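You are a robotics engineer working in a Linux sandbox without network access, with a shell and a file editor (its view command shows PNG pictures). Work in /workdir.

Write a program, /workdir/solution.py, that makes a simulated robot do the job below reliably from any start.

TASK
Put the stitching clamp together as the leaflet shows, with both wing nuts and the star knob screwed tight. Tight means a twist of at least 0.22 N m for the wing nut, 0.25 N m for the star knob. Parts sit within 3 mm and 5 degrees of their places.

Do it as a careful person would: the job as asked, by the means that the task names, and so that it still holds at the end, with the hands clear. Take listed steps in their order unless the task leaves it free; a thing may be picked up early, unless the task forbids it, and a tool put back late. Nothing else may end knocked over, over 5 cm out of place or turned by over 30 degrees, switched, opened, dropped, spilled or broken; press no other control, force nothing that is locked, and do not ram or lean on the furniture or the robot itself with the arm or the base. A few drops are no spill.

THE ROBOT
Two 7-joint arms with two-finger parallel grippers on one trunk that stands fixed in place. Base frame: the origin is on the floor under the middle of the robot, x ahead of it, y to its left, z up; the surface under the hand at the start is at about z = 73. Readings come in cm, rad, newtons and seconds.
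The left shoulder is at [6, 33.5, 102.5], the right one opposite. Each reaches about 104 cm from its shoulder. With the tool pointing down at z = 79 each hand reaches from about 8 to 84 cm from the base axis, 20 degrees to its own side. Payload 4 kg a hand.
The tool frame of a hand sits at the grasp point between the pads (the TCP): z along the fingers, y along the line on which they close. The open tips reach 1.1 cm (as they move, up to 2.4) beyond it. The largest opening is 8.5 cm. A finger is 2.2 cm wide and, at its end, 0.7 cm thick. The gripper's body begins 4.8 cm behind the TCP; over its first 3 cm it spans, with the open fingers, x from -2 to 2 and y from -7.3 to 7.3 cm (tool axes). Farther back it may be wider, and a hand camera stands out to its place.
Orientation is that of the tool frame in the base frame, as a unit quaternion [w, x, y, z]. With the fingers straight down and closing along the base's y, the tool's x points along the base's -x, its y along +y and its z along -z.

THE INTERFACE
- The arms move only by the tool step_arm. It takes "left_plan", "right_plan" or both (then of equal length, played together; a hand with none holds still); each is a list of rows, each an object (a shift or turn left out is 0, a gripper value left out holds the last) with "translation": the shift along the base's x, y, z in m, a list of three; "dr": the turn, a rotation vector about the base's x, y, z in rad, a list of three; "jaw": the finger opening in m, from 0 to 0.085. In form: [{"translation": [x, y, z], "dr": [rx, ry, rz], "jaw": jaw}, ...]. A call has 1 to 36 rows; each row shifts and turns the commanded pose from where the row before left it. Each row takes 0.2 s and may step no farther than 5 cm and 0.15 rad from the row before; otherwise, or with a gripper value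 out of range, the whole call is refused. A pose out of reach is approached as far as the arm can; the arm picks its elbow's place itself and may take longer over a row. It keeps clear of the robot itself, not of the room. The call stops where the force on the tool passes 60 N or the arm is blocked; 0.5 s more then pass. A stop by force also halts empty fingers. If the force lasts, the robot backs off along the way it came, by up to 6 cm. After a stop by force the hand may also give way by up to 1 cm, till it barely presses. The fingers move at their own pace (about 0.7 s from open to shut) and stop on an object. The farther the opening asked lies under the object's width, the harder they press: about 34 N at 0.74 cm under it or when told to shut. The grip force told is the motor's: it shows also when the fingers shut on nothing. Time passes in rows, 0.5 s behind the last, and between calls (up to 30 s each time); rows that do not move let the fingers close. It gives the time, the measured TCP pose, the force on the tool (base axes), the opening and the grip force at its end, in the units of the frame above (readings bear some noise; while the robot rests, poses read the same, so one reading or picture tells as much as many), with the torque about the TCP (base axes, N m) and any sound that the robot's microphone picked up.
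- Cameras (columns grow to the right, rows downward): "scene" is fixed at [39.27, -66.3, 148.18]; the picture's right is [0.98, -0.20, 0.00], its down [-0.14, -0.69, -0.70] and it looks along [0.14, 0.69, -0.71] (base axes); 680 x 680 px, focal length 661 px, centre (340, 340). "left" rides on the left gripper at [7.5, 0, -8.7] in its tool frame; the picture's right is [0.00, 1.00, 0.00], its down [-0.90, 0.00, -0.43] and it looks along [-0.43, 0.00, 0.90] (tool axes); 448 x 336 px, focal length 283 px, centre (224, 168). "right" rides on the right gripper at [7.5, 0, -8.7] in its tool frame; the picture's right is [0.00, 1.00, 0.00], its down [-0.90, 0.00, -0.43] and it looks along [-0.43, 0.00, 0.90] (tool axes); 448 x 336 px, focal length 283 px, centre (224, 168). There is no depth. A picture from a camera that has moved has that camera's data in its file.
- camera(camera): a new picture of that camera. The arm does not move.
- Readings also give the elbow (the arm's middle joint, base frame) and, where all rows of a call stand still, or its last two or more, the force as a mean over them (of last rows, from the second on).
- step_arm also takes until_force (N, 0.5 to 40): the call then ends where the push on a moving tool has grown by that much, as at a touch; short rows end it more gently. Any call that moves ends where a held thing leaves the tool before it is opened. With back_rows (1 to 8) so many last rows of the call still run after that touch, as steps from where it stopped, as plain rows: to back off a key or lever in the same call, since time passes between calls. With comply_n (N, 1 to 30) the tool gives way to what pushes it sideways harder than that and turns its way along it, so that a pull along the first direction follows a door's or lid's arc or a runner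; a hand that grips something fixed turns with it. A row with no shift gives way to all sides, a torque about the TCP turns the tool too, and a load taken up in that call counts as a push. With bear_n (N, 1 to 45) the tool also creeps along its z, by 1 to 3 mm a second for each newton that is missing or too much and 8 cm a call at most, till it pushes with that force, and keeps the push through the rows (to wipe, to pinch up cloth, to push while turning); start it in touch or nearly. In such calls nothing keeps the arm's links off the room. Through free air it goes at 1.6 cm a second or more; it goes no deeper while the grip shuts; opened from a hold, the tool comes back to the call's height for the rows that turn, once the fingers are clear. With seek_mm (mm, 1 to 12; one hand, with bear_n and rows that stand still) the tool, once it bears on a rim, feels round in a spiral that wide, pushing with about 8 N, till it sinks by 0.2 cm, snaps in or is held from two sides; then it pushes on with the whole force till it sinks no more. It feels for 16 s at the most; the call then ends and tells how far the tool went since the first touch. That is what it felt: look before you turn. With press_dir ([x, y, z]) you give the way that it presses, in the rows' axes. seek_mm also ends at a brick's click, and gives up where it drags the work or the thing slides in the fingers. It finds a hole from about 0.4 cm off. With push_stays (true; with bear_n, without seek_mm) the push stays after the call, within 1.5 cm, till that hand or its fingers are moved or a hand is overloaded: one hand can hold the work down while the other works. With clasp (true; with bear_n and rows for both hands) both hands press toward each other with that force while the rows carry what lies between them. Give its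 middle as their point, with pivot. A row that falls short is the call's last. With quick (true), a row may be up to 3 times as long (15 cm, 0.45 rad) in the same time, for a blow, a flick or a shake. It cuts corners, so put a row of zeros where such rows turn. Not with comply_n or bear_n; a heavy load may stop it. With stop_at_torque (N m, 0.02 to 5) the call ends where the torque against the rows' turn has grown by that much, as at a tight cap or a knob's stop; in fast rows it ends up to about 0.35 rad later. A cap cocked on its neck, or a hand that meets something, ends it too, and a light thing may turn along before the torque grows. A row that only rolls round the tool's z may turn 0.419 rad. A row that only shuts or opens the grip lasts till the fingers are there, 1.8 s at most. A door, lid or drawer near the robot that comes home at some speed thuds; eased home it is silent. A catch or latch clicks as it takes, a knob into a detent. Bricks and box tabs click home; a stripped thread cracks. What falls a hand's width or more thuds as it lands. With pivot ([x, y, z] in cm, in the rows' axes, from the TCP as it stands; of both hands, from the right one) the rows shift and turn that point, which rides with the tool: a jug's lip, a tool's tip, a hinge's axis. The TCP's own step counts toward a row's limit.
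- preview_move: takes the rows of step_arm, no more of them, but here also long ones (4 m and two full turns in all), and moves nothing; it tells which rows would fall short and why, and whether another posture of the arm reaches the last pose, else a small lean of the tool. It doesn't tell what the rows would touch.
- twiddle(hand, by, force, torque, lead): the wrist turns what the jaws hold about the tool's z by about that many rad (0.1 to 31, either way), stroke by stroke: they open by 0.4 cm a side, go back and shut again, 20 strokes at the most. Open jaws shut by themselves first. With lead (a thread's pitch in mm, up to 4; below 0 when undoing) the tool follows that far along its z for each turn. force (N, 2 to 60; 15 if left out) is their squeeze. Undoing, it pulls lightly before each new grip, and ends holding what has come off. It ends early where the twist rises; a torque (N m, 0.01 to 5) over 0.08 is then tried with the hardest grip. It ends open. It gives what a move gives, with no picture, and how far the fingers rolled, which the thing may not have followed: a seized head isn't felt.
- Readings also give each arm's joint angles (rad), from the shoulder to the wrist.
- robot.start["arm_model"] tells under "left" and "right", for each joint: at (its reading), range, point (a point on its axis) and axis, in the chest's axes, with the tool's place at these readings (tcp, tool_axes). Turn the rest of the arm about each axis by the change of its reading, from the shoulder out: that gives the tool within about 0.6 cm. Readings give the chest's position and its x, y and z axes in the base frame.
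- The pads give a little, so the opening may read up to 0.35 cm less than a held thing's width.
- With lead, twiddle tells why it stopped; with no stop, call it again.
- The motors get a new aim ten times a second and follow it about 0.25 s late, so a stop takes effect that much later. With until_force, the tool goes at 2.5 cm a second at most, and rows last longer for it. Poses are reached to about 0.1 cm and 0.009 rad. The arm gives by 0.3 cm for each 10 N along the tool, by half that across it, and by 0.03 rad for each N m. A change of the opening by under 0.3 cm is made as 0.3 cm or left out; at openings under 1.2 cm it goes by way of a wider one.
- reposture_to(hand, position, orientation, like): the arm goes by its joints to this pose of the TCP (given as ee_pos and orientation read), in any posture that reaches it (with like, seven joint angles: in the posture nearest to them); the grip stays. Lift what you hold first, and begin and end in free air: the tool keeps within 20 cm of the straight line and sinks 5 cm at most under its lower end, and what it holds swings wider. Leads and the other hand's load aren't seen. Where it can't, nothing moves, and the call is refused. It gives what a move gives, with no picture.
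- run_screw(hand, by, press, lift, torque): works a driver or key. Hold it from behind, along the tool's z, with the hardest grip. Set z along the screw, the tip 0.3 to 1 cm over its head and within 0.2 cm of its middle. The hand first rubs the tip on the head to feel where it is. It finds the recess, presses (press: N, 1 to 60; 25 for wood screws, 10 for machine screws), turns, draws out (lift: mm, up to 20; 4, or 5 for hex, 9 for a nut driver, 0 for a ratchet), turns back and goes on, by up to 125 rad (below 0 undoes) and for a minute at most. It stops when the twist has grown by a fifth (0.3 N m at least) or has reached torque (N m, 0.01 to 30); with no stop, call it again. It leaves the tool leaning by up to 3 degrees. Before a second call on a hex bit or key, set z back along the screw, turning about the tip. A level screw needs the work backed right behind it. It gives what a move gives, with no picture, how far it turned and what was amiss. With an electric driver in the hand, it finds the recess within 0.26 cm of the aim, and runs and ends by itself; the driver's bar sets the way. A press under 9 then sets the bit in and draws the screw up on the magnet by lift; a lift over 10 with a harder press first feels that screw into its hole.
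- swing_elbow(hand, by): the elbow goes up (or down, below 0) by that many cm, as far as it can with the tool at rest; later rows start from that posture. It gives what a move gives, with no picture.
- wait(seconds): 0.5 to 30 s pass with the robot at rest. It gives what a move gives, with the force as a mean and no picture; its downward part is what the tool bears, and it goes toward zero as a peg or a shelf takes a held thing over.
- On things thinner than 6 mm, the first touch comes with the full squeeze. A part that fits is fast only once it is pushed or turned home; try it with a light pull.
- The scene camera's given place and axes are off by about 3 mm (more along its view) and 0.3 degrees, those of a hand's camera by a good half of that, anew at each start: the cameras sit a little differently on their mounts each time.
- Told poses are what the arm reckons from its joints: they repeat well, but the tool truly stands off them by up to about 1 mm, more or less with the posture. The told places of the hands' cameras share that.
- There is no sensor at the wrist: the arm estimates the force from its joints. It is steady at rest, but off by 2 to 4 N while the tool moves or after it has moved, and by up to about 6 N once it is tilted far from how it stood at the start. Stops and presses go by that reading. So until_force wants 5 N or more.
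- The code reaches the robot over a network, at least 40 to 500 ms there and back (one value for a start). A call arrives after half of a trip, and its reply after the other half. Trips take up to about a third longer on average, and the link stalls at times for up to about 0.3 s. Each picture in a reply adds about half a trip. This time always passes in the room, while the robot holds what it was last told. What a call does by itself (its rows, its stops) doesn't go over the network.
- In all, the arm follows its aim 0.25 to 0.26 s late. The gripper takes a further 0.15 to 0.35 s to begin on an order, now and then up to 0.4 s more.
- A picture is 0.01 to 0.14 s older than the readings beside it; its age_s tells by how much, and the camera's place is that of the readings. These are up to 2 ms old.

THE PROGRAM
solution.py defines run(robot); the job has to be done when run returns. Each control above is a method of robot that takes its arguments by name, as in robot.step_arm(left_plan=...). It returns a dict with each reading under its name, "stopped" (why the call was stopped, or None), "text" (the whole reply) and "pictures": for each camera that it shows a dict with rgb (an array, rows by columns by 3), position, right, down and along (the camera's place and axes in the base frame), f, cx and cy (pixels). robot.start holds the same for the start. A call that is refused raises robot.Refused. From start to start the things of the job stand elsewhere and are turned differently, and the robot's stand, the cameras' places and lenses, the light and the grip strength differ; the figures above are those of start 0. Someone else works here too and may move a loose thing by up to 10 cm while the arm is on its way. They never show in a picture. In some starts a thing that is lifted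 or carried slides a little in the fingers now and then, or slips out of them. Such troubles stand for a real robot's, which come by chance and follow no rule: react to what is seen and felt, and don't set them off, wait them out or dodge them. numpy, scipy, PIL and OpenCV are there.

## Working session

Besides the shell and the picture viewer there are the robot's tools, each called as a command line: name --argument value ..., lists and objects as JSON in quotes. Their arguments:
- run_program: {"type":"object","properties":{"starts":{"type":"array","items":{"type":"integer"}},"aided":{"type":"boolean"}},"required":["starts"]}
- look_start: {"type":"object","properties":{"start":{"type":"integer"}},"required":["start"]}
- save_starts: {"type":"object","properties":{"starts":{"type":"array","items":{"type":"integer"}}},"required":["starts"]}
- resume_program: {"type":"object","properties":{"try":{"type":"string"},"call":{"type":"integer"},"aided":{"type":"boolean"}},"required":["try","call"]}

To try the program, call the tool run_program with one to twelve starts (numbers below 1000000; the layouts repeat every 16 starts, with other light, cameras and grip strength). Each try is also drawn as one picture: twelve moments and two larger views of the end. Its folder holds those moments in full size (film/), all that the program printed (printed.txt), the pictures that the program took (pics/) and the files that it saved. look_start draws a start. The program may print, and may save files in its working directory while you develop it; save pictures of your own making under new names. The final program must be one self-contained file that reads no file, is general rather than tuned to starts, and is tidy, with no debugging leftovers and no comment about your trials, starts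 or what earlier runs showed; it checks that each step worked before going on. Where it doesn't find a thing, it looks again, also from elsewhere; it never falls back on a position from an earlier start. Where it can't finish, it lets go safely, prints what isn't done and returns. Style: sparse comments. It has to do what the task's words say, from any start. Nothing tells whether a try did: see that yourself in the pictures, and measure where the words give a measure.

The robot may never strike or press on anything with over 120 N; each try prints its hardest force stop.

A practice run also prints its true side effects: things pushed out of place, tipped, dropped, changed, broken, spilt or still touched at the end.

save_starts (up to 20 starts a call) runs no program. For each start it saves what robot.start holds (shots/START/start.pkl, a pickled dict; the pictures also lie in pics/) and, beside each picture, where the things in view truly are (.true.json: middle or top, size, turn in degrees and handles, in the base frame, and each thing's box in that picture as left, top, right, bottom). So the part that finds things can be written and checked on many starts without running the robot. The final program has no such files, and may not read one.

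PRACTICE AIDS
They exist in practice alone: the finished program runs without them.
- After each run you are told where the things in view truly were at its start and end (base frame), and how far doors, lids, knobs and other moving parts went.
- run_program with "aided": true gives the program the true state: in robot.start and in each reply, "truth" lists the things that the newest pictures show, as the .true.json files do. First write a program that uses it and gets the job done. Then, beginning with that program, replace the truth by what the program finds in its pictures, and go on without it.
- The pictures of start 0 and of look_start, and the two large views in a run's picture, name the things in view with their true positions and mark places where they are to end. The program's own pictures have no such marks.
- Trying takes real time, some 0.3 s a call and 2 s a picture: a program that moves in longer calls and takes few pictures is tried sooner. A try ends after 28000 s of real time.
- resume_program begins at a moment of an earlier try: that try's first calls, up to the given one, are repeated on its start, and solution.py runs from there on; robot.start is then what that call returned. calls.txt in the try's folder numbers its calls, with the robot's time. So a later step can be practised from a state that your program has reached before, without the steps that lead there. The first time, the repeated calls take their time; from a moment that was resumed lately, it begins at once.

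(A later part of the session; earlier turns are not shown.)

```bash
cd /workdir; cat dev/src/i_job.py
```

```text
# ---------------------------------------------------------------- the job

# the twist is read with much noise: so many readings in a row, with a mean over so many N m, count as tight
TIGHT, TWIST_GUARD = ((4, 0.42), (2, 0.6), (1, 0.85)), 0.45


class Job(Workplace):
    def first_in_reach(self, ways, thing, end_of):
        part = thing.part  #DEV
        for _, hand, start, grasp, end in (ways[2 * (thing.misses // 2):] or ways)[:8]:
            self.use(hand)
            tools = (start @ grasp.T, end_of(end) @ settled(grasp))
            if hand.reaches(*(T for tool in tools for T in (shifted(tool, Z * 7), tool, shifted(tool, Z * 7)))):
                log("  way", part.name, round(_, 1), hand.name, "pitch", grasp.pitch, grasp.grip, grasp.opening, P(end_of(end)))  #DEV
                return hand, start, grasp, end
        return None

    def fetch(self, thing, seat):
        """Takes a part so that it can go on its seat, if need be after putting it down elsewhere."""
        for _ in range(9):
            views = self.inspect(thing)
            planner = Planner(self.hands, thing.part, Relief(self.bodies(thing)), self.base @ seat)
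            way = self.first_in_reach(planner.direct_ways(thing.T), thing, lambda yaw: planner.seat @ flat_pose(0, 0, 0, yaw))
            try:
                if way:
                    hand, thing.T, grasp, yaw = way
                    self.pick(hand, thing, grasp, views)
                    return hand, seat @ flat_pose(0, 0, 0, yaw)
                self.relay(thing, planner, views)
            except Missed:
                thing.misses += 1
                log("  MISSED")  #DEV
        raise Trouble(f"the {thing.part.name} can't be taken")

    def relay(self, thing, planner, views):
        way = self.first_in_reach(planner.relay_ways(thing), thing, lambda T: T)
        if not way:
            return self.drag(thing, planner)
        hand, thing.T, grasp, place = way
        self.pick(hand, thing, grasp, views)
        self.put_down(hand, place)
        thing.T = flat_pose(*place[:3, 3], yaw_of(place)) if tilt_of(place) < 0.52 else place
        thing.relays += 1
        self.things.append(thing)

    def drag(self, thing, planner):
        """Slides a part out from where the fingers can't get round it."""
        top = carry(thing.T, thing.part.shape.hull)[:, 2].max()
        low = Relief(body for body in self.bodies(thing) if body[:, 2].min() < top)
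        for _, hand, T, shift in planner.drags(thing, low, BOARD.at(self.board))[:40:5]:
            self.use(hand)
            if hand.reaches(shifted(T, 7 * Z), T, shifted(T, shift)):
                log("  drag", thing.part.name, round(_, 1), hand.name, P(T), shift.round(1))  #DEV
                self.travel(hand, raised_to(shifted(T, Z), top + 3.5), 0)
                hand.move(shifted(T, -0.5 * Z), pace=0.4, until_force=5)
                hand.shift(shift, pace=1, bear_n=7, press_dir=[0, 0, -1])
                hand.shift(10 * Z)
                hand.aim, thing.T, thing.doubt = hand.tool, shifted(thing.T, shift / 2), shift / 3
                return
        raise Trouble(f"the {thing.part.name} can't be taken")

    def make_room(self):
        """Moves small parts away that would be much harder to take beside the finished stack."""
        stack = [body for part, seat in STEPS if part.face for body in part.shape.at(self.base @ seat)]
        for thing in [t for t in self.things if not t.part.face]:
            seat = self.base @ next(seat for part, seat in STEPS if part is thing.part)
            now, later = (Planner(self.hands, thing.part, Relief(self.bodies(thing) + more), seat) for more in ([], stack))
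            if (np.abs(carry(inverse(self.base), thing.middle())[:2]) < (22, 10)).all() and later.ease(thing) > now.ease(thing) + 2:
                self.relay(thing, now, self.inspect(thing))

    def pick(self, hand, thing, grasp, views):
        part, grip = thing.part, grasp.grip
        back = pose(-Z * (2.5 + finger_reach(grip.width) - carry(inverse(grasp.T), part.shape.hull * [abs(grasp.pitch) < 0.1 or not part.face, 1, 1])[:, 2].min()))
        self.travel(hand, thing.T @ grasp.T @ back, grasp.opening)
        last, blockers = hand.look(), self.blockers(thing.middle(), thing)
        spread = np.multiply(freedom(part, thing.T), (1, 1, 1, 1, 1, part.period > 0 or tilt_of(thing.T) > 0.1))
        thing.T, _ = fit(part.shape, thing.T, [v for v in views if v.hand is hand] + [last], spread, blockers=blockers)
        share, length = agreement(part.shape, thing.T, [last], blockers)
        log("  last look", P(thing.T), round(share, 2), round(length))  #DEV
        if share < 0.3 and length > 12:
            raise Trouble(f"the {part.name} has been moved")
        goal = thing.T @ grasp.T
        hand.go(goal @ back @ pose(2 * Z))
        if not hand.move(goal, pace=1, until_force=10) and norm(hand.tool[:3, 3] - goal[:3, 3]) > 0.35:
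            raise Trouble(f"the fingers met something beside the {part.name}")
        if grasp.grounded:
            hand.grip(grip.width + 0.65)
            hand.shift(-0.6 * Z, pace=0.07, until_force=5)
        # squeezed hard while it rests, a washer's thin rim goes under the fingertips
        gently = grasp.grounded and part is WASHER
        hand.grip((grip.width - 0.27) * gently)
        held = inverse(hand.tool) @ thing.T @ flat_pose(0, 0, 0, grip.skew)
        if gently:
            hand.shift(0.6 * Z, pace=0.3)
            hand.grip(0)
        if not -0.25 - grip.slack < hand.opening - grip.width < 0.25:
            self.let_go(hand)
            raise Missed(f"the fingers didn't close on the {part.name}")
        hand.load = Load(part, shifted(held, -Y * held[1, 3]), hand.opening)
        self.things.remove(thing)
        hand.go(shifted(hand.aim, Z), pace=0.5)

    def let_go(self, hand, rise=6.0):
        hand.load = None
        hand.grip(hand.opening + 1.2)
        hand.shift(Z * rise)

    def put_down(self, hand, place):
        part, held, _ = hand.load
        goal = place @ inverse(held)
        self.travel(hand, shifted(goal, Z * 1.5))
        hand.move(shifted(goal, Z * -0.5), pace=0.25, until_force=5)
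        if hand.tool[2, 3] > goal[2, 3] + 1:
            raise Trouble(f"the {part.name} can't be put down there")
        hand.shift(Z * 0.1)
        self.let_go(hand)

    def in_hand(self, hand, view):
        """Where the part sits between the fingers, which it may have slid in."""
        part, held, _ = hand.load
        how = {"axes": view.tool[:3, :3], "reaches": (3, 2, 1.5)}
        T, share = fit(part.shape, view.tool @ held, [view], (0.05, 0.02, 0.01, 0.005, 0.005, 0.03), **how)
        log_truth(hand, view.tool @ held, T, share)  #DEV
        if not part.face:
            return inverse(view.tool) @ T
        pads = Z * (finger_reach(hand.opening) - 1)
        guesses = [view.tool @ shifted(turned(held, pads, Y * pitch), (x, 0, z))
                   for x, z, pitch in itertools.product((-0.6, -0.3, 0, 0.3, 0.6), (0, 0.3, 0.6), (-0.12, 0, 0.12))]
        slid, better = best_fit(part.shape, guesses, [view], (0.2, 0.02, 0.15, 0.005, 0.04, 0.03), **how)
        log("  held", P(inverse(held) @ inverse(view.tool) @ T), round(share, 2), "slid", P(inverse(held) @ inverse(view.tool) @ slid), round(better, 2))  #DEV
        return inverse(view.tool) @ (slid if better > share + 0.1 else T)

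    def sight(self, hand, seat):
        """Looks past the held part at the clamp from two sides; gives the tool's pose with the part on its seat."""
        part, held, _ = hand.load
        goal, relief, views, seen = self.base @ seat @ inverse(held), Relief(self.bodies()), [], []
        hover = shifted(goal, Z * (max(entry_height(part, seat), 2) + 1.5 - part.shape.hull[:, 2].min()))
        aside, ahead = (7, 1) if part.face and part is not PAD else (4, -2.5)
        nearer = math.copysign(1, (hand.aim - hover)[:3, 3] @ hover[:3, 1])
        for sign in (nearer, -nearer):
            options = [shifted(hover, (hover[:3, 1] * sign * aside * share + hover[:3, 0] * ahead) * [1, 1, 0]) for share in (1, 0.6, 0.2)]
            for T in [*options, hover]:
                if T is hover or hand.strain(T) + relief.tightness(T, gripper_cloud(round(hand.opening))) < 3:
                    self.travel(hand, T)
                    views.append(hand.look())
                    seen.append(self.in_hand(hand, views[-1]))
                    break
        gone = (seen[0] - seen[1])[:3, 3]
        held = shifted(seen[1], gone / 2) if norm(gone) < 0.1 else seen[1]
        hand.load = hand.load._replace(held=held)
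        for view in views:
            view.fingers = view.fingers + [half_spaces(body) for body in part.shape.at(view.tool @ held)]
        self.refit_base(views)
        return self.base @ seat @ inverse(held)

    def feel_in(self, hand, entry, enough):
        """Lowers the part onto the pins or bolts, rubbing it round in widening circles till it sinks."""
        hand.shift(Z * (entry - 0.55 - hand.tool[2, 3]), pace=0.12, until_force=5)
        touch, at = hand.tool[2, 3], np.zeros(3)
        log("  touch depth", round(entry - touch, 2))  #DEV
        if entry - touch > enough:
            return True
        for radius in (0.12, 0.18, 0.24, 0.3):
            ring = at_height(circle(radius, 10), -0.2)
            hand.play([(step, STILL[1]) for step in np.diff([at, *ring], axis=0)])
            at = ring[-1]
            log("  circle", radius, "sank", round(touch - hand.tool[2, 3], 2))  #DEV
            if touch - hand.tool[2, 3] > 0.11:
                hand.shift((hand.tool - hand.aim)[:3, 3] * [1, 1, 0])
                return True
        return False

    def put_on(self, hand, seat):
        part = hand.load.part
        entry = entry_height(part, seat)
        for _ in range(3):
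            goal = self.sight(hand, seat)
            hover = shifted(goal, Z * (entry + 1.3 - part.shape.hull[:, 2].min()))
            self.travel(hand, hover)
            hand.home_in(shifted(goal, Z * (entry + 0.3)), hand.load.held[:3, 3])
            entered = self.feel_in(hand, goal[2, 3] + entry, 0.18)
            if entered and part.threaded:
                self.start_thread(hand)
            elif entered:
                hand.move(pose([*hand.aim[:2, 3], goal[2, 3] - 0.3], hand.aim[:3, :3]), pace=0.4, until_force=10)
            left = hand.tool[2, 3] - goal[2, 3]
            log("  left to go", round(left, 2))  #DEV
            if left < np.clip(entry - 0.5, 0.24, 0.8) or entered and part.threaded:
                return self.let_go(hand, entry + 4.5)
            hand.go(raised_to(hand.aim, hover[2, 3]), pace=1.5)
        raise Trouble(f"the {part.name} doesn't go on")

    def start_thread(self, hand):
        hand.shift(Z * -0.15)
        axis = (hand.aim @ hand.load.held)[:3, 3]
        poses = [shifted(turned(hand.aim, axis, -Z * a), -Z * a * THREAD_PITCH / (2 * PI)) for a in np.linspace(0, Planner.SCREW_START, 29)]
        hand.play(steps_between(poses), stop_at_torque=TWIST_GUARD)

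    def look_at_seat(self, part, seat, hands=None):
        """The part's pose on its pins or bolt, in the bolted jaw's frame; None if it isn't there."""
        entry = entry_height(part, seat)
        views = self.look_round(carry(self.base @ seat, Z * part.shape.hull[:, 2].max()), (), 9, 2, hands)
        if part.face:
            base = self.refit_base(views, self.clamp_with((part, seat)))
        else:
            radius, _, top = part.shape.hull.max(0)
            reach = np.vstack([at_height(circle(radius, 12), z) for z in (0, top + entry * part.threaded)])
            base = self.refit_base(views, blockers=[half_spaces(carry(self.base @ seat, reach))])
        heights = [*np.arange(0, entry, 0.4 if part.threaded else 1), entry]
        yaws = np.arange(0, part.period, 0.26) if part.threaded else (0,)
        guesses = [base @ seat @ flat_pose(0, 0, z, yaw) for z in heights for yaw in yaws]
        T, share = best_fit(part.shape, guesses, views, (0.1, 0.1, 0.2, 0.01, 0.01, 0.2 if part.threaded else 0.03),
                            reaches=(4, 2.5, 1.5), blockers=[half_spaces(body) for body in self.clamp.shape.at(base)])
        T = inverse(base) @ T
        log("  on seat", part.name, P(inverse(seat) @ T), round(share, 2))  #DEV
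        # the outline of a thin plate is much like that of the face under it
        coloured = part not in (PAD, SHIM) or any(shows_colour(view, part, base @ T) for view in views)
        log("  coloured", coloured)  #DEV
        return T if share > 0.5 and coloured else None

    def hold_clamp(self, seat):
        """One hand grips an end of the clamp; gives the other hand, which is to turn the nut or knob."""
        relief, ways = Relief(self.bodies()), []
        for (holder, turner), (end, x, z), lean in itertools.product((self.hands, self.hands[::-1]), ((1, 13.5, 6.6), (-1, -12, 7)), (0.7, 0.5)):
            hold = self.base @ pose((x, 0, z), oriented(Y * end * lean, PI * (end < 0)))
            sweep = [turner.upright_at(carry(self.base @ seat, 3 * Z), roll) for roll in (-1.6, -0.8, 0, 0.8, 1.6)]
            cost = max(turner.strain(T) + relief.tightness(shifted(T, Z), gripper_cloud(5)) for T in sweep)
            crossed = (hold[1, 3] - sweep[0][1, 3]) * holder.side < 0
            if abs(x - seat[0, 3]) > 15:
                ways.append((cost + holder.strain(hold) + relief.tightness(hold, gripper_cloud(7)) - lean + 10 * crossed, holder, turner, hold))
        for cost, holder, turner, hold in sorted(ways, key=lambda way: way[0]):
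            log("  hold", holder.name, round(cost, 1))  #DEV
            if cost < NEVER:
                self.use(holder)
                if holder.reaches(shifted(hold, 6 * Z), hold):
                    self.travel(holder, shifted(hold, 6 * Z), 7.0)
                    holder.move(hold, pace=1, until_force=10)
                    holder.grip(0)
                    if abs(holder.opening - 5) > 0.3:
                        raise Trouble("the clamp isn't gripped")
                    self.holder = holder
                    return turner
        raise Trouble("the clamp can't be held")

    def screw_home(self, hand, part, T, seat):
        """Turns the nut or knob by half turns, and gently once it bears. True if it ends tight."""
        grip, wide = part.grips[0], 2 * part.shape.hull[:, 0].max() + 0.85
        above = grip.tips + 0.25 + finger_reach(grip.width)
        point, lowest = carry(self.base, [seat[0, 3], 0, T[2, 3] + above]), self.base[2, 3] + seat[2, 3] + above
        end = hand.posture(pose(point, DOWN)).middle - PI / 2
        start = pose(point, oriented(np.zeros(3), end + PI - (end + PI - yaw_of(self.base @ T)) % part.period))

        def roll(angle, sink=0.0):
            count = math.ceil(abs(angle) / 0.41)
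            return [(-Z * sink / count, hand.aim[:3, 2] * angle / count)] * count

        self.travel(hand, shifted(start, 3 * Z), wide)
        hand.home_in(shifted(start, 2.5 * Z))
        if not hand.shift(-2.5 * Z, pace=1, until_force=10) and hand.tool[2, 3] > point[2] + 0.3:
            raise Trouble(f"the fingers met the {part.name}")
        hand.grip(0)
        to_go, press, twists = (T[2, 3] - seat[2, 3]) / THREAD_PITCH * 2 * PI + 6 * PI, 0.12, None
        to_go = min(to_go, DEV.get("turn", NEVER))  #DEV
        while to_go > 0:
            if hand.posture(hand.aim).yaw < end + 0.06:
                hand.play([(*STILL, wide)] + roll(-PI) + [(*STILL, 0)])
            if not grip.width - 0.4 < hand.opening < wide - 0.3:
                raise Trouble(f"the {part.name} isn't gripped")
            angle = min(hand.posture(hand.aim).yaw - end, PI if twists is None else 0.13)
            sink = np.clip(hand.aim[2, 3] - lowest, 0, angle * THREAD_PITCH / (2 * PI) + press)
            to_go, press = to_go - angle, 0
            if twists is None:
                through = hand.play(roll(angle, sink), stop_at_torque=TWIST_GUARD)
                if through and hand.torque - np.median([0, *hand.idle_torques]) < 0.25:
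                    hand.idle_torques.append(hand.torque)
                else:
                    twists = []
                continue
            hand.play(roll(angle) + [STILL])
            twists.append(hand.torque - np.median([0, *hand.idle_torques]))
            log("  twist", round(twists[-1], 2), round(np.mean(twists[-4:]), 2), hand.opening)  #DEV
            if any(len(twists) >= count and np.mean(twists[-count:]) > twist for count, twist in TIGHT):
                return True
            if len(twists) > 5 and np.mean(twists[-6:]) < 0.05:
                twists = None
        return False

    def tighten(self, part, seat):
        """Gives the nut's or knob's pose once it is tight on its washer."""
        hand, tight = self.hold_clamp(seat), False
        for _ in range(4):
            T = self.look_at_seat(part, seat, [hand])
            if T is None:
                raise Trouble(f"the {part.name} isn't on its bolt")
            if tight and T[2, 3] < seat[2, 3] + 0.25:
                self.free_hands()
                return T
            tight = self.screw_home(hand, part, T, seat)
            self.let_go(hand)
            if "turn" in DEV:  #DEV
                self.free_hands()  #DEV
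                return T  #DEV
        raise Trouble(f"the {part.name} doesn't come tight")

    def free_hands(self):
        """Puts down what is held, lets go of the clamp and takes both hands away."""
        for hand in sorted(self.hands, key=lambda h: h is self.holder):
            if hand.load:
                self.unload(hand)
            elif not hand.parked and hand.opening < WIDEST - 0.5:
                self.let_go(hand)
            if hand is self.holder:
                self.holder = None
            self.park(hand)

    def unload(self, hand):
        part, held, width = hand.load
        planner = Planner(self.hands, part, Relief(self.bodies()), self.base)
        grasp = Grasp(inverse(held), part.grips[0]._replace(width=round(width, 1), spare=1), 0, round(width + 1.5), 0)
        pitch = math.atan2(held[0, 2], -held[2, 2])
        ways = sorted(planner.set_downs(hand, grasp, float(np.clip(pitch, -0.75, 0.75))), key=lambda way: way[0])
        for _, place in ways[:30:10]:
            try:
                return self.put_down(hand, place)
            except Trouble:
                if not hand.load:
                    return None
        hand.shift(-15 * Z, pace=0.5, until_force=5)
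        return self.let_go(hand)

    def carry_out(self, part, seat, attempt):
        T = None
        if attempt or part in self.missing():
            lost_at = next((hand.tool[:3, 3] for hand in self.hands if attempt and not hand.parked), None)
            self.free_hands()
            places = self.survey((0, 0, 7, -7, 4, 0)[attempt])
            T = self.look_at_seat(part, seat) if attempt else None
            if T is None:
                self.search(*places, lost_at)
        if part is SPACER and attempt < 2 and T is None:
            self.make_room()
        if T is None or not (part.threaded or sits_on(seat, T, part)):
            if T is not None:
                self.things = [t for t in self.things if t.part is not part or not part.face] + [Thing(part, self.base @ T)]
            things = [thing for thing in self.things if thing.part is part]
            if not things:
                raise Trouble(f"the {part.name} isn't found")
            self.put_on(*self.fetch(things[attempt // 2 % len(things) if T is None else -1], seat))
            if not part.threaded and not sits_on(seat, self.look_at_seat(part, seat), part):
                raise Trouble(f"the {part.name} doesn't sit on its place")
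        self.add_to_clamp(part, self.tighten(part, seat) if part.threaded else seat)


def sits_on(seat, T, part):
    if T is None:
        return False
    off = inverse(seat) @ T
    return norm(off[:3, 3]) < 0.28 and tilt_of(off) < 0.08 and (not part.period or abs(yaw_of(off)) < 0.08)


def run(robot):
    job = Job(robot)
    DEV.get("begin", id)(job)  #DEV
    for part, seat in STEPS[:DEV.get("steps", 11)]:  #DEV
    #FINAL for part, seat in STEPS:
        for attempt in range(6):
            try:
                log("STEP", part.name, attempt)  #DEV
                job.carry_out(part, seat, attempt)
                break
            except Exception as trouble:
                print(f"{part.name}: {trouble}")
                log("TROUBLE", trouble, "" if isinstance(trouble, Trouble) else traceback.format_exc())  #DEV
        else:
            print("Not done:", ", ".join(part.name for part, _ in STEPS[len(job.fitted):]))
            break
    with contextlib.suppress(Trouble, robot.Refused):
        job.free_hands()
    log("END", len(job.fitted), "real", round(time.time() - T0))  #DEV
```

```bash
cd /workdir; cat dev/src/h_room.py
```

```text
# ---------------------------------------------------------------- knowing the table and moving over it

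class Workplace:
    """Where the board, the leaflet, the clamp and the loose parts are."""

    def __init__(self, robot):
        self.hands = [Hand(robot, name) for name in ("left", "right")]
        self.board = find_board([View(p, told_camera(p)) for p in robot.start["pictures"].values()])[0]
        self.leaflet, self.base, self.holder = None, None, None
        self.things, self.stale, self.fitted, self.clamp = [], [], [], BOLTED_JAW

    def clamp_with(self, *more):
        fitted, shape = [*self.fitted, *more], Shape(BOLTED_JAW.shape.step).add(BOLTED_JAW.shape, np.eye(4))
        for part, T in fitted:
            shape.add(part.shape, T, 0.3)
        faces = [part.face._replace(height=T[2, 3] + part.shape.hull[:, 2].max()) for part, T in fitted if part.face]
        return replace(BOLTED_JAW, shape=shape.done(), bears=tuple(faces))

    def add_to_clamp(self, part, seat):
        self.fitted.append((part, seat))
        self.things = [t for t in self.things if norm(t.T[:3, 3] - (self.base @ seat)[:3, 3]) > 2]
        self.clamp = self.clamp_with()

    def due(self):
        """The step that is under way, as a list."""
        return STEPS[len(self.fitted):][:1] if self.base is not None else []

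    def bodies(self, without=None):
        bodies = [body for t in self.things if t is not without for body in t.part.shape.at(t.T)]
        if self.leaflet is not None:
            bodies += [self.leaflet, *BOARD.at(self.board), *(carry(self.board, corners) for corners in FIXTURES)]
        if self.base is not None:
            bodies += self.clamp.shape.at(self.base)
        if self.holder:
            bodies += [carry(self.holder.tool, box_corners(*box)) for box in gripper_boxes(self.holder.opening)]
        return bodies

    def blockers(self, point, without=None):
        return [half_spaces(body) for body in self.bodies(without)
                if body[:, 2].max() > point[2] - 0.6 and norm(point - np.clip(point, body.min(0), body.max(0))) < 7]

    def travel(self, hand, goal, opening=None):
        """Up, across and down, no higher than need be."""
        unchecked = [body for part, seat in self.due() if not hand.load
                     for z in (0, entry_height(part, seat)) for body in part.shape.at(self.base @ seat @ pose(Z * z))]
        relief, start = Relief(self.bodies() + unchecked), hand.aim
        cloud = gripper_cloud(min(math.ceil(max(hand.opening, opening or 0)), WIDEST)) * [1, 1, 1, 0] + [0, 0, 0, 1]
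        if hand.load:
            cloud = np.vstack([cloud, cloud_of(hand.load.part, hand.load.held)])

        def clear(T):
            return (24.8 < hand.posture(T).span < 72.8 and relief.gap(T, cloud, 2) > 0
                    and carry(T, cloud[:, :3])[:, 2].min() > BOARD_TOP + 4)

        homeward = pose(hand.shoulder + 42 * unit((start[:3, 3] - hand.shoulder) * [1, 1, 0]) - 8 * Z, start[:3, :3])
        for via, rise in itertools.product(((), (homeward,)), (0, 1.5, 3, 5, 7, 10, 14, 19, 25)):
            height = min(start[2, 3], goal[2, 3]) + rise
            stops = [raised_to(T, height) for T in (start, *via, goal)]
            if all(clear(T) for T in hand.path(stops, 2.0) if T[2, 3] > height - 0.01):
                return hand.go(*stops, goal, opening=opening)
        raise Trouble(f"the {hand.name} arm has no clear way")

    def park(self, hand):
        if not hand.parked:
            self.travel(hand, hand.upright_at((28, 52 * hand.side, 98), -1.5 * hand.side), WIDEST)
            hand.settle_elbow()
            hand.parked = True

    def use(self, hand):
        for other in self.hands:
            if other is not hand and other is not self.holder:
                self.park(other)

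    def viewpoints(self, hand, point, height, relief, blockers):
        outward = unit((point - hand.shoulder) * [1, 1, 0])
        for (out, up), roll in itertools.product(((0, 0), (-4, 0), (4, 0), (-8, 0), (0, 5), (8, 5), (-13, 2)), np.arange(-6, 7) * 0.4):
            T = hand.upright_at(point + outward * out + Z * (height + up), roll)
            camera = T @ hand.mount
            x, y, z = carry(inverse(camera), point)
            if abs(x) < 0.5 * z and -0.42 * z < y < 0.25 * z:
                cost = hand.strain(T) + relief.tightness(T, gripper_cloud(WIDEST)) + 0.1 * (abs(out) + up) + 0.4 * hand.parked
                cost += 8 * hidden_by(blockers, point[None], camera[:3, 3])[0]
                if cost < NEVER:
                    yield cost + 0.05 * abs(roll - hand.roll), roll, T, camera[:3, 3]

    def look_round(self, point, blockers, height=10.5, count=3, hands=None):
        """Close views of a point from several sides."""
        relief, plans = Relief(self.bodies()), []
        for hand in hands or self.hands:
            options, chosen, total = list(self.viewpoints(hand, point, height, relief, blockers)), [], 0
            while options and len(chosen) < count:
                costs = [cost - 0.35 * min([11] + [norm(eye - c[3]) for c in chosen]) for cost, _, _, eye in options]
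                total += min(costs)
                chosen.append(options[int(np.argmin(costs))])
            if chosen:
                plans.append((total, hand, sorted(chosen, key=lambda c: c[1], reverse=hand.roll > 0)))
        for _, hand, chosen in sorted(plans, key=lambda plan: plan[0]):
            self.use(hand)
            views = [self.look_from(hand, T) for _, _, T, _ in chosen]
            if any(views):
                return [view for view in views if view]
        raise Trouble("no camera can be brought near")

    def look_from(self, hand, T):
        with contextlib.suppress(Trouble):
            self.travel(hand, T, WIDEST)
            return hand.look()
        log("  no look")  #DEV

    def overview(self, ahead):
        """Pictures of the whole board with the cameras looking straight down."""
        views = []
        self.use(None)
        x, y = (46, 0) if self.board is None else self.board[:2, 3]
        for hand in self.hands:
            self.use(hand)
            R = oriented(X * -hand.side * 0.4445, hand.side * PI / 2)
            for forward, out, z in ((-3, 35, 104), (4, 21, 104), (-3, 7, 104), (-3, 18, 118)):
                T = pose(np.array([x + forward + ahead, y + hand.side * out, z]) - R @ MOUNT[:3, 3], R)
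                if hand.strain(T) < NEVER and Relief(self.bodies()).gap(T, gripper_cloud(WIDEST), 3) > 0:
                    views.append(self.look_from(hand, T))
        return [view for view in views if view]

    def missing(self):
        """The parts that are neither on the clamp nor known on the table."""
        needed = [part for part, _ in STEPS[len(self.fitted):]]
        return [part for part in dict.fromkeys(needed) if needed.count(part) > sum(t.part is part for t in self.things)]

    def survey(self, ahead):
        """Finds the board, the clamp and the parts that show plainly; gives the spots where others may lie."""
        views = self.overview(ahead)
        board, share = find_board(views) if views else (None, 0)
        if share < 0.4:
            raise Trouble("the board isn't found")
        covers = [] if self.leaflet is None else [self.leaflet]
        clamps = [self.clamp] + [self.clamp_with(step) for step in self.due() if step[0] is DRILLED_JAW]
        base, clamp = max(((find_large(c, views, board, covers), c) for c in clamps), key=lambda one: one[0].share)
        log("SURVEY board", P(board), round(share, 2), "base", base.T is not None and P(base.T), round(base.share, 2))  #DEV
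        if base.share < 0.5:
            raise Trouble("the bolted jaw isn't found")
        due = STEPS[len(self.fitted)][0]
        earlier = [t for t in self.things if t.part is not due]
        self.board, self.base, self.things = board, flat_pose(*base.T[:2, 3], BOARD_TOP, yaw_of(base.T)), []
        for part in (DRILLED_JAW, SPACER, SHIM, PAD):
            if part in self.missing():
                found = find_large(part, views, board, covers + clamp.shape.at(base.T))
                for above, slant in ((0, 1), (1.8, 0), (3.2, 0), (5, 0), (8, 0), (3.2, 1), (6, 1)):
                    if found.share < 0.62 and clamp is self.clamp and part is due:
                        found = max(found, find_large(part, views, board, covers, above, slant), key=lambda s: s.share)
                log("  ", part.name, found.T is not None and P(found.T), round(found.share, 2))  #DEV
                if found.share > 0.5:
                    self.things.append(Thing(part, found.T))
                    covers += part.shape.at(found.T)
        if self.leaflet is None:
            self.leaflet = find_leaflet(views, board, covers + clamp.shape.at(base.T) + BOARD.at(board))
            log("   leaflet", carry(inverse(board), self.leaflet)[[0, 4], :2].round(1).tolist())  #DEV
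        fine, dark = self.spots(views, covers + [self.leaflet], clamp)
        places = {part: dark if part is KNOB else fine for part in self.missing() if not part.face}
        found = [(recognise(part, views, place, board), part) for part in places for place in places[part]]
        self.add_things([Thing(part, s.T) for s, part in sorted(found, key=lambda one: -one[0].evidence) if s.share > 0.66] + earlier)
        return fine, dark

    def spots(self, views, covers, clamp):
        """The finely drawn and the dark spots round the clamp and on it."""
        bodies = clamp.shape.at(self.base)
        wide = [np.ptp(piece[:, 1]) > 4 for piece in clamp.shape.pieces]
        stands = [carry(self.board, corners) for corners in FIXTURES[:5]]
        xs, ys = np.arange(-55, 55, CELL), np.arange(-20, 32, CELL)
        fine, dark = spots(views, self.board, xs, ys, (0, -BOARD_THICKNESS), covers + bodies + stands)
        if self.fitted:
            xs, ys = np.arange(-17, 17, CELL), np.arange(-2, 2.1, CELL)
            grid = carry(self.base, [(x, y, 0) for y in ys for x in xs])
            tops = Relief(itertools.compress(bodies, wide)).heights(grid).reshape(len(ys), -1) - BOARD_TOP
            more = spots(views, self.base, xs, ys, (tops,), covers + [b for b, w in zip(bodies, wide) if not w])
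            fine, dark = fine + more[0][:3], dark[:2] + more[1][:1]
        return fine, dark

    def add_things(self, things):
        for thing in things:
            if thing.part in self.missing() and not self.taken(thing.middle(), 2.2):
                self.things.append(thing)
                log("  ", thing.part.name, P(thing.T))  #DEV

    def taken(self, place, apart):
        return any(norm(t.middle() - place - Z * 0.7) < apart for t in self.things if not t.part.face)

    def search(self, fine, dark, near):
        """Looks closely for the small parts that are still missing: at new spots first, and first round the given place."""
        def rank(place):
            return sum(norm((place - old)[:2]) < 1.5 for old in self.stale), near is not None and norm((place - near)[:2]) > 14

        fixtures, doubtful = [carry(self.board, corners.mean(0)) for corners in FIXTURES], []
        for kinds, places in (((KNOB,), dark[:3]), ((SPRING, WASHER, NUT), fine), ((WASHER,), fixtures[5:])):
            tried, on_posts = [], len(kinds) == 1 and WASHER in kinds
            for place in sorted(places, key=rank):
                parts = [part for part in kinds if part in self.missing()]
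                known = self.taken(place, 3) or any(norm(place - other) < 2.2 for other in fixtures * (not on_posts) + tried)
                if parts and not known and len(tried) < 7:
                    tried.append(place)
                    with contextlib.suppress(Trouble):
                        doubtful.append(self.examine(place, parts))
                        self.add_things([thing for share, thing in doubtful[-1:] if share > 0.62])
            self.stale += places + tried
        self.add_things([thing for share, thing in sorted(doubtful, key=lambda one: -one[0]) if share > 0.46])

    def examine(self, place, parts):
        """The likeliest of the parts at a place, and how well it fits."""
        how = {"span": 1.8, "blockers": self.blockers(place + 0.5 * Z)}
        views = self.look_round(place + 0.5 * Z, how["blockers"])
        found = [(recognise(part, views, place, self.board, **how), part) for part in parts]
        if max(one.share for one, _ in found) < 0.66:
            found = [(identify(part, views, [pose(place)], self.board, **how), part) for part in parts]
        log("   examine", place.round(1), [(p.name, f.T is not None and P(f.T), round(f.share, 2), round(f.evidence, 1)) for f, p in found])  #DEV
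        best, part = max(found, key=lambda one: one[0].share + 0.01 * one[0].evidence - 0.1 * (one[1] is WASHER))
        return best.share - 0.1 * (part is WASHER), Thing(part, best.T)

    def inspect(self, thing):
        """Finds a loose part's exact pose from close by; gives the views."""
        part, middle = thing.part, thing.middle()
        blockers = self.blockers(middle, thing)
        views = self.look_round(middle, blockers, 10 + 0.2 * np.ptp(part.shape.hull[:, 0]))
        found = sighting(part, fit(part.shape, thing.T, views, freedom(part, thing.T), blockers=blockers)[0], views, blockers)
        log("  inspect", part.name, P(found.T), round(found.share, 2))  #DEV
        # the arm's small errors differ from view to view
        singly = [fit(part.shape, found.T, [view], (0.1, 0.1, 0, 0, 0, 0), (3, 2, 1.5), blockers)[1] for view in views]
        log("  singly", np.round(singly, 2))  #DEV
        if found.share < 0.68 and np.median(singly) < 0.8:
            foot = pose([*middle[:2], carry(thing.T, part.shape.hull)[:, 2].min()], thing.T[:3, :3])
            feet = [foot] if thing.doubt is None else [shifted(foot, thing.doubt * k) for k in (-1, 0, 1)]
            found = max(found, identify(part, views, feet, self.board, span=2.0, blockers=blockers), key=lambda s: s.share)
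            log("  identify", part.name, P(found.T), round(found.share, 2))  #DEV
        if found.share < 0.45:
            raise Trouble(f"the {part.name} isn't where it was")
        thing.T, thing.doubt = levelled(part, found.T), None
        return views

    def refit_base(self, views, *others, blockers=()):
        """Finds the clamp's exact pose, as it is known or with one of the other shapes; gives the pose as seen."""
        def best(guesses):
            spread = (0.3, 0.3, 0.2, 0.002, 0.002, 0.02)
            fits = [best_fit(clamp.shape, guesses, views, spread, blockers=blockers) for clamp in (self.clamp, *others)]
            return max(fits, key=lambda result: result[1])

        base, share = best([self.base])
        if share < 0.62:
            nudges = itertools.product((-1, 0, 1), (-0.7, 0, 0.7), (0,), (-0.04, 0, 0.04))
            base, share = best([self.base @ flat_pose(*nudge) for nudge in nudges])
        log("  base", P(base), round(share, 2))  #DEV
        if share < 0.5:
            raise Trouble("the bolted jaw isn't where it was")
        self.base = flat_pose(*base[:2, 3], (base[2, 3] + BOARD_TOP) / 2, yaw_of(base))
        return base
```

```bash
cd /workdir; cat dev/src/f_hand.py dev/src/g_plan.py
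```

```text
# ---------------------------------------------------------------- the hands

UPPER_ARM, FOREARM, WRIST = 42.0, 31.5, 30.95
STILL = (np.zeros(3), np.zeros(3))
Posture = namedtuple("Posture", "lean yaw middle span bend")


def oriented(lean, yaw):
    return turn(lean) @ turn(Z * yaw) @ DOWN


def steps_between(poses):
    return [(b[:3, 3] - a[:3, 3], turn_of(b[:3, :3] @ a[:3, :3].T)) for a, b in zip(poses, poses[1:])]


def plan_from(rows):
    return [{"translation": [float(v) / 100 for v in shift], "dr": [float(v) for v in spin],
             **{"jaw": float(np.clip(cm, 0, WIDEST)) / 100 for cm in opening}} for shift, spin, *opening in rows]


class Hand:
    def __init__(self, robot, name):
        self.robot, self.name, self.side = robot, name, 1 if name == "left" else -1
        self.read(robot.start)
        self.aim, self.parked, self.load, self.idle_torques = self.tool, False, None, []
        picture = robot.start["pictures"][name]
        self.camera_offset = told_camera(picture)[:3, 3] - (self.tool @ MOUNT)[:3, 3]
        self.calibrate(picture)
        self.shoulder = np.array(robot.start["arm_model"][name]["point"][1]) + robot.start["chest position"]

    def read(self, reply):
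        w, x, y, z = reply[self.name + "_orientation"]
        self.tool = pose(reply[self.name + "_ee_pos"], Rotation.from_quat([x, y, z, w]).as_matrix())
        self.opening, self.torque = reply[self.name + "_width"], reply[self.name + "_wrist_torque"][2]
        self.roll, self.stopped = -self.side * reply[self.name + "_joint angles"][6], reply["stopped"]
        self.reply = reply  #DEV

    def calibrate(self, picture):
        """Finds how the camera sits on its mount from where it shows the open fingers."""
        spread = [0.15, 0.15, 0.2] + [0.003] * 3
        self.mount = inverse(fit(OPEN_FINGERS, np.eye(4), [View(picture, MOUNT)], spread, (12, 9, 6, 4, 2.5, 1.5))[0]) @ MOUNT

    def look(self):
        self.last = self.robot.camera(camera=self.name)  #DEV
        picture = self.last["pictures"][self.name]  #DEV
        #FINAL picture = self.robot.camera(camera=self.name)["pictures"][self.name]
        tool = shifted(told_camera(picture), -self.camera_offset) @ inverse(MOUNT)
        boxes = gripper_boxes(self.opening)[:9] + [-0.1, 0.1, -0.05, 0.05, 0, 0.05]
        view = View(picture, tool @ self.mount, [carry(tool, box_corners(*b)) for b in boxes])
        view.tool, view.hand = tool, self
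        keep(view, self)  #DEV
        return view

    def posture(self, T):
        """The tool's lean and yaw; with the elbow up, the yaw in mid-range of the last joint, the reach and the wrist's bend."""
        axis = T[:3, 2]
        lean = unit(np.array([axis[1], -axis[0], 0])) * math.atan2(norm(axis[:2]), -axis[2])
        out = T[:3, 3] - WRIST * axis - self.shoulder
        span, along, outward, upright = norm(out), unit(out), unit(out * [1, 1, 0]), turn(-lean)
        share = np.clip((FOREARM ** 2 + span ** 2 - UPPER_ARM ** 2) / (2 * span * FOREARM), -1, 1)
        forearm = share * along - math.sqrt(1 - share ** 2) * unit(Z - along * along[2])
        ahead = upright @ forearm
        ahead += outward * max(0, 0.4 - ahead @ outward)
        middle = math.atan2(ahead[1], ahead[0]) + self.side * PI
        yaw = middle + wrapped(yaw_of(upright @ T[:3, :3] @ DOWN) - middle)
        return Posture(lean, yaw, middle, span, math.acos(np.clip(forearm @ axis, -1, 1)))

    def upright_at(self, point, roll):
        return pose(point, oriented(np.zeros(3), self.posture(pose(point, DOWN)).middle + roll))

    def strain(self, T):
        """A cost that grows toward the ends of the arm's reach."""
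        lean, yaw, middle, span, bend = self.posture(T)
        roll = abs(yaw - middle)
        if not 25.3 < span < 72 or roll > 2.65 or bend > 1.9 or norm(lean) > 1.06 or T[0, 3] - WRIST * T[0, 2] < 13:
            return NEVER
        return 0.01 * span + 0.4 * max(span - 68, 28 - span, 0) + 2 * max(roll - 2.1, 0) + 3 * max(bend - 1.65, 0)

    def path(self, goals, pace=4.5):
        """Poses a row apart along straight lines, keeping the last joint in its range; a long roll comes first."""
        poses, start = [self.aim], self.posture(self.aim)
        yaw0 = start.middle + self.roll + wrapped(start.yaw - start.middle - self.roll)
        for goal in goals:
            end, here = self.posture(goal), poses[-1][:3, 3]
            shift, yaw1 = goal[:3, 3] - here, yaw0 + wrapped(end.yaw - yaw0)
            if abs(yaw1 - end.middle) > 2.75 and (norm(shift[:2]) > 3 or abs(yaw1 - yaw0) > 0.1):
                yaw1 = end.yaw
            if abs(yaw1 - yaw0) > 0.3:
                bound = max(abs(yaw0 - start.middle), abs(yaw1 - end.middle))
                rolled = np.clip(yaw1, start.middle - bound, start.middle + bound)
                yaws = np.linspace(yaw0, rolled, 1 + math.ceil(abs(rolled - yaw0) / 0.41))
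                poses, yaw0 = poses + [pose(here, oriented(start.lean, yaw)) for yaw in yaws[1:]], rolled
            count = math.ceil(max(norm(shift) / pace, (norm(end.lean - start.lean) + abs(yaw1 - yaw0)) / 0.13) - 1e-6)
            poses += [pose(here + shift * t, oriented(start.lean + (end.lean - start.lean) * t, yaw0 + (yaw1 - yaw0) * t))
                      for t in np.linspace(0, 1, count + 1)[1:]]
            start, yaw0 = end, yaw1
        return poses

    def reaches(self, *goals):
        poses = self.path(goals)
        rows = steps_between([*poses[:-1:math.ceil(len(poses) / 35)], poses[-1]]) or [STILL]
        try:
            reply = self.robot.preview_move(**{self.name + "_plan": plan_from(rows)})
        except self.robot.Refused:
            return False
        log("    preview", self.name, reply["text"][:150])  #DEV
        return "fall short" not in reply["text"]

    def play(self, rows, **options):
        """Plays rows of (shift, turn[, opening]). True if all of them ran through."""
        self.parked = False
        for first in range(0, len(rows), 36):
            for shift, spin, *_ in rows[first:first + 36]:
                self.aim = pose(self.aim[:3, 3] + shift, turn(spin) @ self.aim[:3, :3])
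            self.read(self.robot.step_arm(**{self.name + "_plan": plan_from(rows[first:first + 36])}, **options))
            log_move(self, rows[first:first + 36], options)  #DEV
            miss = inverse(self.aim) @ self.tool
            cut_short = self.stopped or norm(miss[:3, 3]) > 0.45 or norm(turn_of(miss[:3, :3])) > 0.04
            if cut_short:
                self.aim = self.tool
            if self.load and (self.opening < self.load.width - 0.5 or "left the tool" in (self.stopped or "")):
                name, self.load = self.load.part.name, None
                raise Trouble(f"the {name} slipped out of the fingers")
            if cut_short:
                return False
        return True

    def move(self, *goals, pace=4.5, opening=None, **options):
        rows = steps_between(self.path(goals, pace)) + [STILL]
        if opening is not None:
            rows[0] = (*rows[0], opening)
        return self.play(rows, **options)

    def go(self, *goals, **how):
        if not self.move(*goals, **how):
            raise Trouble(f"the {self.name} arm didn't get through")

    def shift(self, by, **how):
        return self.move(shifted(self.aim, by), **how)

    def home_in(self, goal, point=(0, 0, 0)):
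        """Goes to the goal and takes out what the joints' friction leaves over at the given point of the tool."""
        self.go(goal)
        for _ in range(2):
            miss = carry(goal, point) - carry(self.tool, point)
            if norm(miss[:2]) < 0.06 and abs(turn_of(goal[:3, :3] @ self.tool[:3, :3].T)[2]) < 0.004:
                break
            better = goal @ inverse(self.tool) @ self.aim
            self.go(shifted(better, Z * 0.6), better)

    def grip(self, opening):
        return self.play([(*STILL, opening), STILL])

    def settle_elbow(self):
        x, y, z, w = (float(v) for v in Rotation.from_matrix(self.aim[:3, :3]).as_quat())
        like = [-0.7, 0.1, 0.0, 2.0, 0.0, 1.1, -self.side * self.roll]
        try:
            self.read(self.robot.reposture_to(hand=self.name, position=self.aim[:3, 3].tolist(), orientation=[w, x, y, z], like=like))
            log_move(self, [], "reposture")  #DEV
            self.aim = self.tool
        except self.robot.Refused:
            pass


# ---------------------------------------------------------------- room to move, and ways to grasp

class Relief:
    """The heights of all that stands on the table, widened by each of a few margins."""

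    MARGINS, COSTS, ORIGIN = (0.25, 0.5, 1.2, 2.2), (NEVER, 3, 1, 0.3, 0), np.array([0, -90])

    def __init__(self, bodies):
        top = np.full((720, 480), BOARD_TOP - BOARD_THICKNESS, np.float32)
        for corners in bodies:
            (i0, j0), (i1, j1) = self.cells(np.array([corners.min(0), corners.max(0)]))
            xy = np.dstack(np.meshgrid(np.arange(i0, i1 + 1), np.arange(j0, j1 + 1))) * CELL + self.ORIGIN
            planes = half_spaces(corners)
            up = planes[:, 2] > -1e-4
            z = -(xy @ planes[:, :2].T + planes[:, 3]) / np.where(up, np.maximum(planes[:, 2], 1e-4), planes[:, 2])
            high, low = z[..., up].min(-1), z[..., ~up].max(-1)
            top[j0:j1 + 1, i0:i1 + 1] = np.maximum(top[j0:j1 + 1, i0:i1 + 1], np.where(high >= low, high, 0))
        self.maps = [cv2.dilate(top, disc(margin)) for margin in self.MARGINS]

    def cells(self, points):
        return np.clip(np.rint((points[:, :2] - self.ORIGIN) / CELL).astype(int), 0, (479, 719))

    def heights(self, points, level=0):
        i, j = self.cells(points).T
        return self.maps[level][j, i]

    def gap(self, T, cloud, level=0):
        """How far the cloud stays above things, beyond the margin of that level."""
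        points = carry(T, cloud[:, :3])
        return float((points[:, 2] - self.heights(points, level) - self.MARGINS[level] * cloud[:, 3]).min())

    def tightness(self, T, cloud):
        return self.COSTS[next((level for level in range(4) if self.gap(T, cloud, level) < 0), 4)]

    def room(self, ground):
        """For each cell, how far the ground at this height goes on to all sides."""
        return cv2.distanceTransform(np.uint8(np.abs(self.maps[0] - ground) < 0.3), cv2.DIST_L2, 5) * CELL

    def open_places(self):
        room = self.room(BOARD_TOP)
        y, x = np.indices(room.shape) * CELL + self.ORIGIN[::-1, None, None]
        score = (np.minimum(room, 7) + 3 - 0.06 * np.hypot(x - 47, y)) * (room > 2.5)
        return [np.array(at) * CELL + self.ORIGIN for best, at in peaks(score, 7, 7) if best > 0]


def cloud_of(part, T=np.eye(4)):
    points = carry(T, np.vstack([part.shape.points, part.shape.hull]))
    return np.column_stack([points, np.ones(len(points))])


Grasp = namedtuple("Grasp", "T grip pitch opening cost grounded", defaults=(False,))
Load = namedtuple("Load", "part held width")


@dataclass(eq=False)
class Thing:
    part: Part
    T: np.ndarray
    relays: int = 0
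    misses: int = 0
    doubt: np.ndarray = None

    def middle(self):
        return carry(self.T, self.part.shape.middle)


@functools.lru_cache(None)
def grasps_of(part):
    """Poses of the tool in the part's frame, closing level and pitched about the pads' middle."""
    grasps = []
    for grip, play, yaw in itertools.product(part.grips, (2.0, 1.0), np.arange(0, 2 * PI - 0.01, min(part.period, PI) or PI / 6)):
        for pitch in grip.pitches:
            pad_middle = turn(Z * yaw * (not part.period)) @ (grip.along, 0, grip.tips + abs(math.cos(pitch)) + abs(math.sin(pitch)))
            T = pose(pad_middle, turn(Z * (grip.yaw + yaw)) @ turn(Y * pitch) @ DOWN) @ pose(Z * (1 - finger_reach(grip.width)))
            grasps.append(Grasp(T, grip, pitch, round(grip.width + play, 1), grip.cost + 0.8 * (2 - play)))
    return grasps


def settled(grasp):
    """The tool's pose on the part once the fingers have turned it square."""
    return flat_pose(0, 0, 0, -grasp.grip.skew) @ grasp.T


def levelled(part, T):
    """A round part's pose, turned about its axis so that its y is level."""
    if part.period:
        return T
    return T @ flat_pose(0, 0, 0, math.atan2(T[2, 1], T[2, 0]) if tilt_of(T) > 0.1 else -yaw_of(T))


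class Planner:
    """Weighs ways to take up one part and to put it on its seat or down elsewhere."""

    SCREW_START = 4.0

    def __init__(self, hands, part, relief, seat):
        self.hands, self.part, self.relief, self.seat, self.known = hands, part, relief, seat, {}

    def cost_at(self, hand, T, opening):
        key = (hand.name, opening, (T.round(2) + 0.0).tobytes())
            cost = hand.strain(T)
            self.known[key] = cost if cost == NEVER else cost + self.relief.tightness(T, gripper_cloud(opening))

    def take(self, hand, grasp, T):
        """The cost of taking the part from T, and the grasp, raised off the ground if need be."""
        tool, grip = T @ grasp.T, grasp.grip
        if tool[2, 2] > -0.48 or abs(tool[2, 1]) > 0.5:
            return NEVER, grasp
        lift = max(0, *(0.04 - self.relief.gap(tool, gripper_cloud(opening, 2) * [1, 1, 1, 0])
                        for opening in (grasp.opening, grip.width)))
        if lift > grip.spare:
            return NEVER, grasp
        tool = shifted(tool, Z * lift)
        cost = self.cost_at(hand, tool, grasp.opening) + 0.3 * self.cost_at(hand, tool @ pose(-6 * Z), grasp.opening)
        return cost + grasp.cost + lift + 2 * abs(tool[2, 1]), grasp._replace(T=inverse(T) @ tool, grounded=lift > 0 >= grip.tips)

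    def takes(self, T):
        poses = [T, T @ pose(Z * 2 * self.part.shape.middle[2], turn(Y * PI))][:1 + (not self.part.period and tilt_of(T) > 1.2)]
        found = [(*self.take(hand, grasp, T), hand, T) for T in poses for hand in self.hands for grasp in grasps_of(self.part)]
        return sorted((one for one in found if one[0] < NEVER), key=lambda one: one[0])

    def ease(self, thing):
        return min([NEVER] + [cost for cost, *_ in self.takes(thing.T)])

    def mount(self, hand, grasp):
        """The cost of seating the part with this grasp, and the best of the seat's equal turns."""
        part, best = self.part, (NEVER, 0)
        if abs(grasp.pitch) > (0 if part.threaded else 1) or grasp.grip.cost >= 2:
            return best
        free = part.threaded or not part.period
        for yaw in np.arange(0, 2 * PI - 0.01, PI / 6 if free else part.period):
            tool = shifted(self.seat @ flat_pose(0, 0, 0, yaw) @ settled(grasp), Z * 0.6)
            others = [turned(tool, self.seat[:3, 3], -Z * a) for a in (1, 2, 3, self.SCREW_START)] if part.threaded else []
            cost = max(self.cost_at(hand, T, grasp.opening) for T in (tool, shifted(tool, Z * 6), *others))
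            cost += 2 * abs(grasp.pitch) + 0.4 * abs(tool[:3, 0] @ self.seat[:3, 1]) * free
            if part.threaded and cost < NEVER:
                posture = hand.posture(tool)
                cost += NEVER if posture.yaw - posture.middle < self.SCREW_START - 2.65 else 0
            best = min(best, (cost, yaw))
        return best

    def direct_ways(self, T):
        """Ways straight to the seat: (cost, hand, the part's pose, grasp, turn of the seat)."""
        if tilt_of(T) > 0.1 and self.part not in (SPRING, WASHER):
            return []
        ways = []
        for cost, grasp, hand, start in self.takes(T):
            more, yaw = self.mount(hand, grasp)
            ways.append((cost + more, hand, start, grasp, yaw))
        return sorted((way for way in ways if way[0] < NEVER), key=lambda way: way[0])

    def set_downs(self, hand, grasp, lean):
        """Ways to stand the part on the board with the tool at this lean: (cost, the part's pose)."""
        shape, grasp = self.part.shape, grasp._replace(T=settled(grasp))
        R = turn(Y * lean) @ DOWN @ grasp.T[:3, :3].T
        foot = pose(-(R @ shape.middle) * [1, 1, 0] - Z * (shape.hull @ R[2]).min(), R)
        outline = cloud_of(self.part)[::5] * [1, 1, 1, 0]
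        for place, yaw in itertools.product(self.relief.open_places, np.arange(12) * PI / 6):
            T = flat_pose(*place, BOARD_TOP, yaw) @ foot
            cost = self.take(hand, grasp, T)[0]
            if cost < NEVER:
                yield cost + self.relief.tightness(shifted(T, Z * 0.1), outline), T

    def relay_ways(self, thing):
        """Ways to put the part down where it can be taken to its seat, or at least be stood up: (cost, hand, pose, grasp, new pose)."""
        def tipping(tilt):
            if tilt < (0.52 if self.part is NUT else 0.27):
                return 16 * tilt
            return 15 + 8 * (tilt if thing.relays else abs(tilt - tilt_of(thing.T)))

        def onward(T):
            options = mountable if tilt_of(T) < 0.52 else righting
            T = flat_pose(*T[:3, 3], yaw_of(T)) if options is mountable else T
            key = (T.round(1) + 0.0).tobytes()
                self.known[key] = min([40] + [cost + self.take(hand, grasp, T)[0] for cost, hand, grasp in options])

        plain = [(hand, grasp) for hand in self.hands for grasp in grasps_of(self.part) if grasp.opening > grasp.grip.width + 1.5]
        mountable = sorted(((self.mount(*one)[0], *one) for one in plain), key=lambda one: one[0])[:16]
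        righting = [(3 * abs(grasp.pitch), hand, grasp) for hand, grasp in plain if 0.5 < abs(grasp.pitch) < 1.3 and not grasp.grip.skew]
        takes = sorted(self.takes(thing.T), key=lambda one: one[0] + tipping(max(abs(one[1].pitch) - 0.75, 0)))
        ways = []
        for cost, grasp, hand, start in takes[:10]:
            leans = {float(np.clip(grasp.pitch, -most, most)) for most in (1.0, 0.75, 0.5)}
            if abs(grasp.pitch) > 1:
                leans.add(float(np.clip(grasp.pitch - math.copysign(tilt_of(start), grasp.pitch), -1, 1)))
            downs = [(more + tipping(tilt_of(T)) + 0.5 * abs(lean) + onward(T), T)
                     for lean in leans for more, T in self.set_downs(hand, grasp, lean)]
            ways += [(cost + more, hand, start, grasp, T) for more, T in sorted(downs, key=lambda one: one[0])[:2]]
        return sorted((way for way in ways if way[0] < NEVER), key=lambda way: way[0])

    def slides(self, thing, low):
        """Shifts that take the part into the open and at most graze the low bodies: (cost, shift)."""
        points, slides = carry(thing.T, self.part.shape.points[::3]), []
        foot = points[:, 2].min()
        on_table = foot < BOARD_TOP - 0.7
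        ground = BOARD_TOP - BOARD_THICKNESS * on_table
        room = self.relief.room(ground) - norm(np.ptp(points[:, :2], axis=0)) / 2.8
        for direction in at_height(circle(1, 36), 0):
            shifts = np.arange(25 if direction[0] > -0.1 or not on_table else 1)[:, None] * direction
            blocked = np.array([np.mean(low.heights(points + shift) > foot + 0.3) for shift in shifts])
            grazed = np.maximum.accumulate(blocked - np.minimum.accumulate(blocked))
            i, j = self.relief.cells(thing.middle() + shifts).T
            costs = 0.15 * np.arange(len(shifts)) + 10 * (blocked + 2 * grazed) - np.minimum(room[j, i], 4)
            costs -= 3 * abs(direction @ thing.T[:3, 2])
            slides += [(cost, shift) for cost, shift in zip(costs[3:], shifts[3:][grazed[3:] < 0.15])]
        lying = raised_to(flat_pose(*thing.T[:2, 3], 0, yaw_of(thing.T)), ground - self.part.shape.hull[:, 2].min())
        return [(cost + min(self.ease(Thing(self.part, shifted(lying, shift))), 10), shift)
                for cost, shift in sorted(slides, key=lambda one: one[0])[:36:3]]

    def touches(self, points, surface):
        """Ways to set the shut fingertips down on the surface at one of the points: (cost, hand, the tool's pose)."""
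        edges = [(0, 0)] + [(sign * pitch, sign * x) for sign in (-1, 1) for pitch, x in ((0, 0.9), (0.25, 1.1), (0.5, 1.1))]
        found = []
        for point, (pitch, x), yaw in itertools.product(points, edges, np.arange(12) * PI / 6):
            T = pose(point, turn(Z * yaw) @ turn(Y * pitch) @ DOWN) @ pose((x, 0, -finger_reach(0)))
            T = shifted(T, -Z * surface.gap(T, gripper_cloud(0, 2) * [1, 1, 1, 0]))
            cost = 0.3 * norm(point - points[0]) + abs(pitch) + 0.3 * abs(x) + 2 * (T[2, 3] - BOARD_TOP)
            found += [(cost + self.cost_at(hand, T, 0), hand, T) for hand in self.hands]
        return sorted((one for one in found if one[0] < NEVER), key=lambda one: one[0])[:20]

    def drags(self, thing, low, ground):
        """Ways to slide the part with shut fingers, from behind or by pressing on it: (cost, hand, the tool's pose, shift)."""
        shape, middle, ways = self.part.shape, thing.middle(), []
        surface = Relief(shape.at(thing.T) + [corners + Z * 0.04 for corners in ground])
        offsets = box_corners(-0.3, 0.3, -0.3, 0.3, 0, 0)[::2] * np.ptp(shape.hull, axis=0)
        on_top = self.touches([middle, *carry(thing.T, shape.middle + offsets)], surface)
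        for more, shift in self.slides(thing, low):
            back = -unit(shift)
            behind = middle + back * (((carry(thing.T, shape.hull) - middle) @ back).max() + 1.3)
            for cost, hand, T in on_top + (self.touches([behind], surface) if self.part is not WASHER else []):
                part_way = shift * min(1, 9 / norm(shift))
                cost += max(self.cost_at(hand, shifted(T, part_way * t), 0) for t in (0.25, 0.5, 0.75, 1))
                ways.append((cost + more, hand, T, part_way))
        return sorted((way for way in ways if way[0] < NEVER), key=lambda way: way[0])
```

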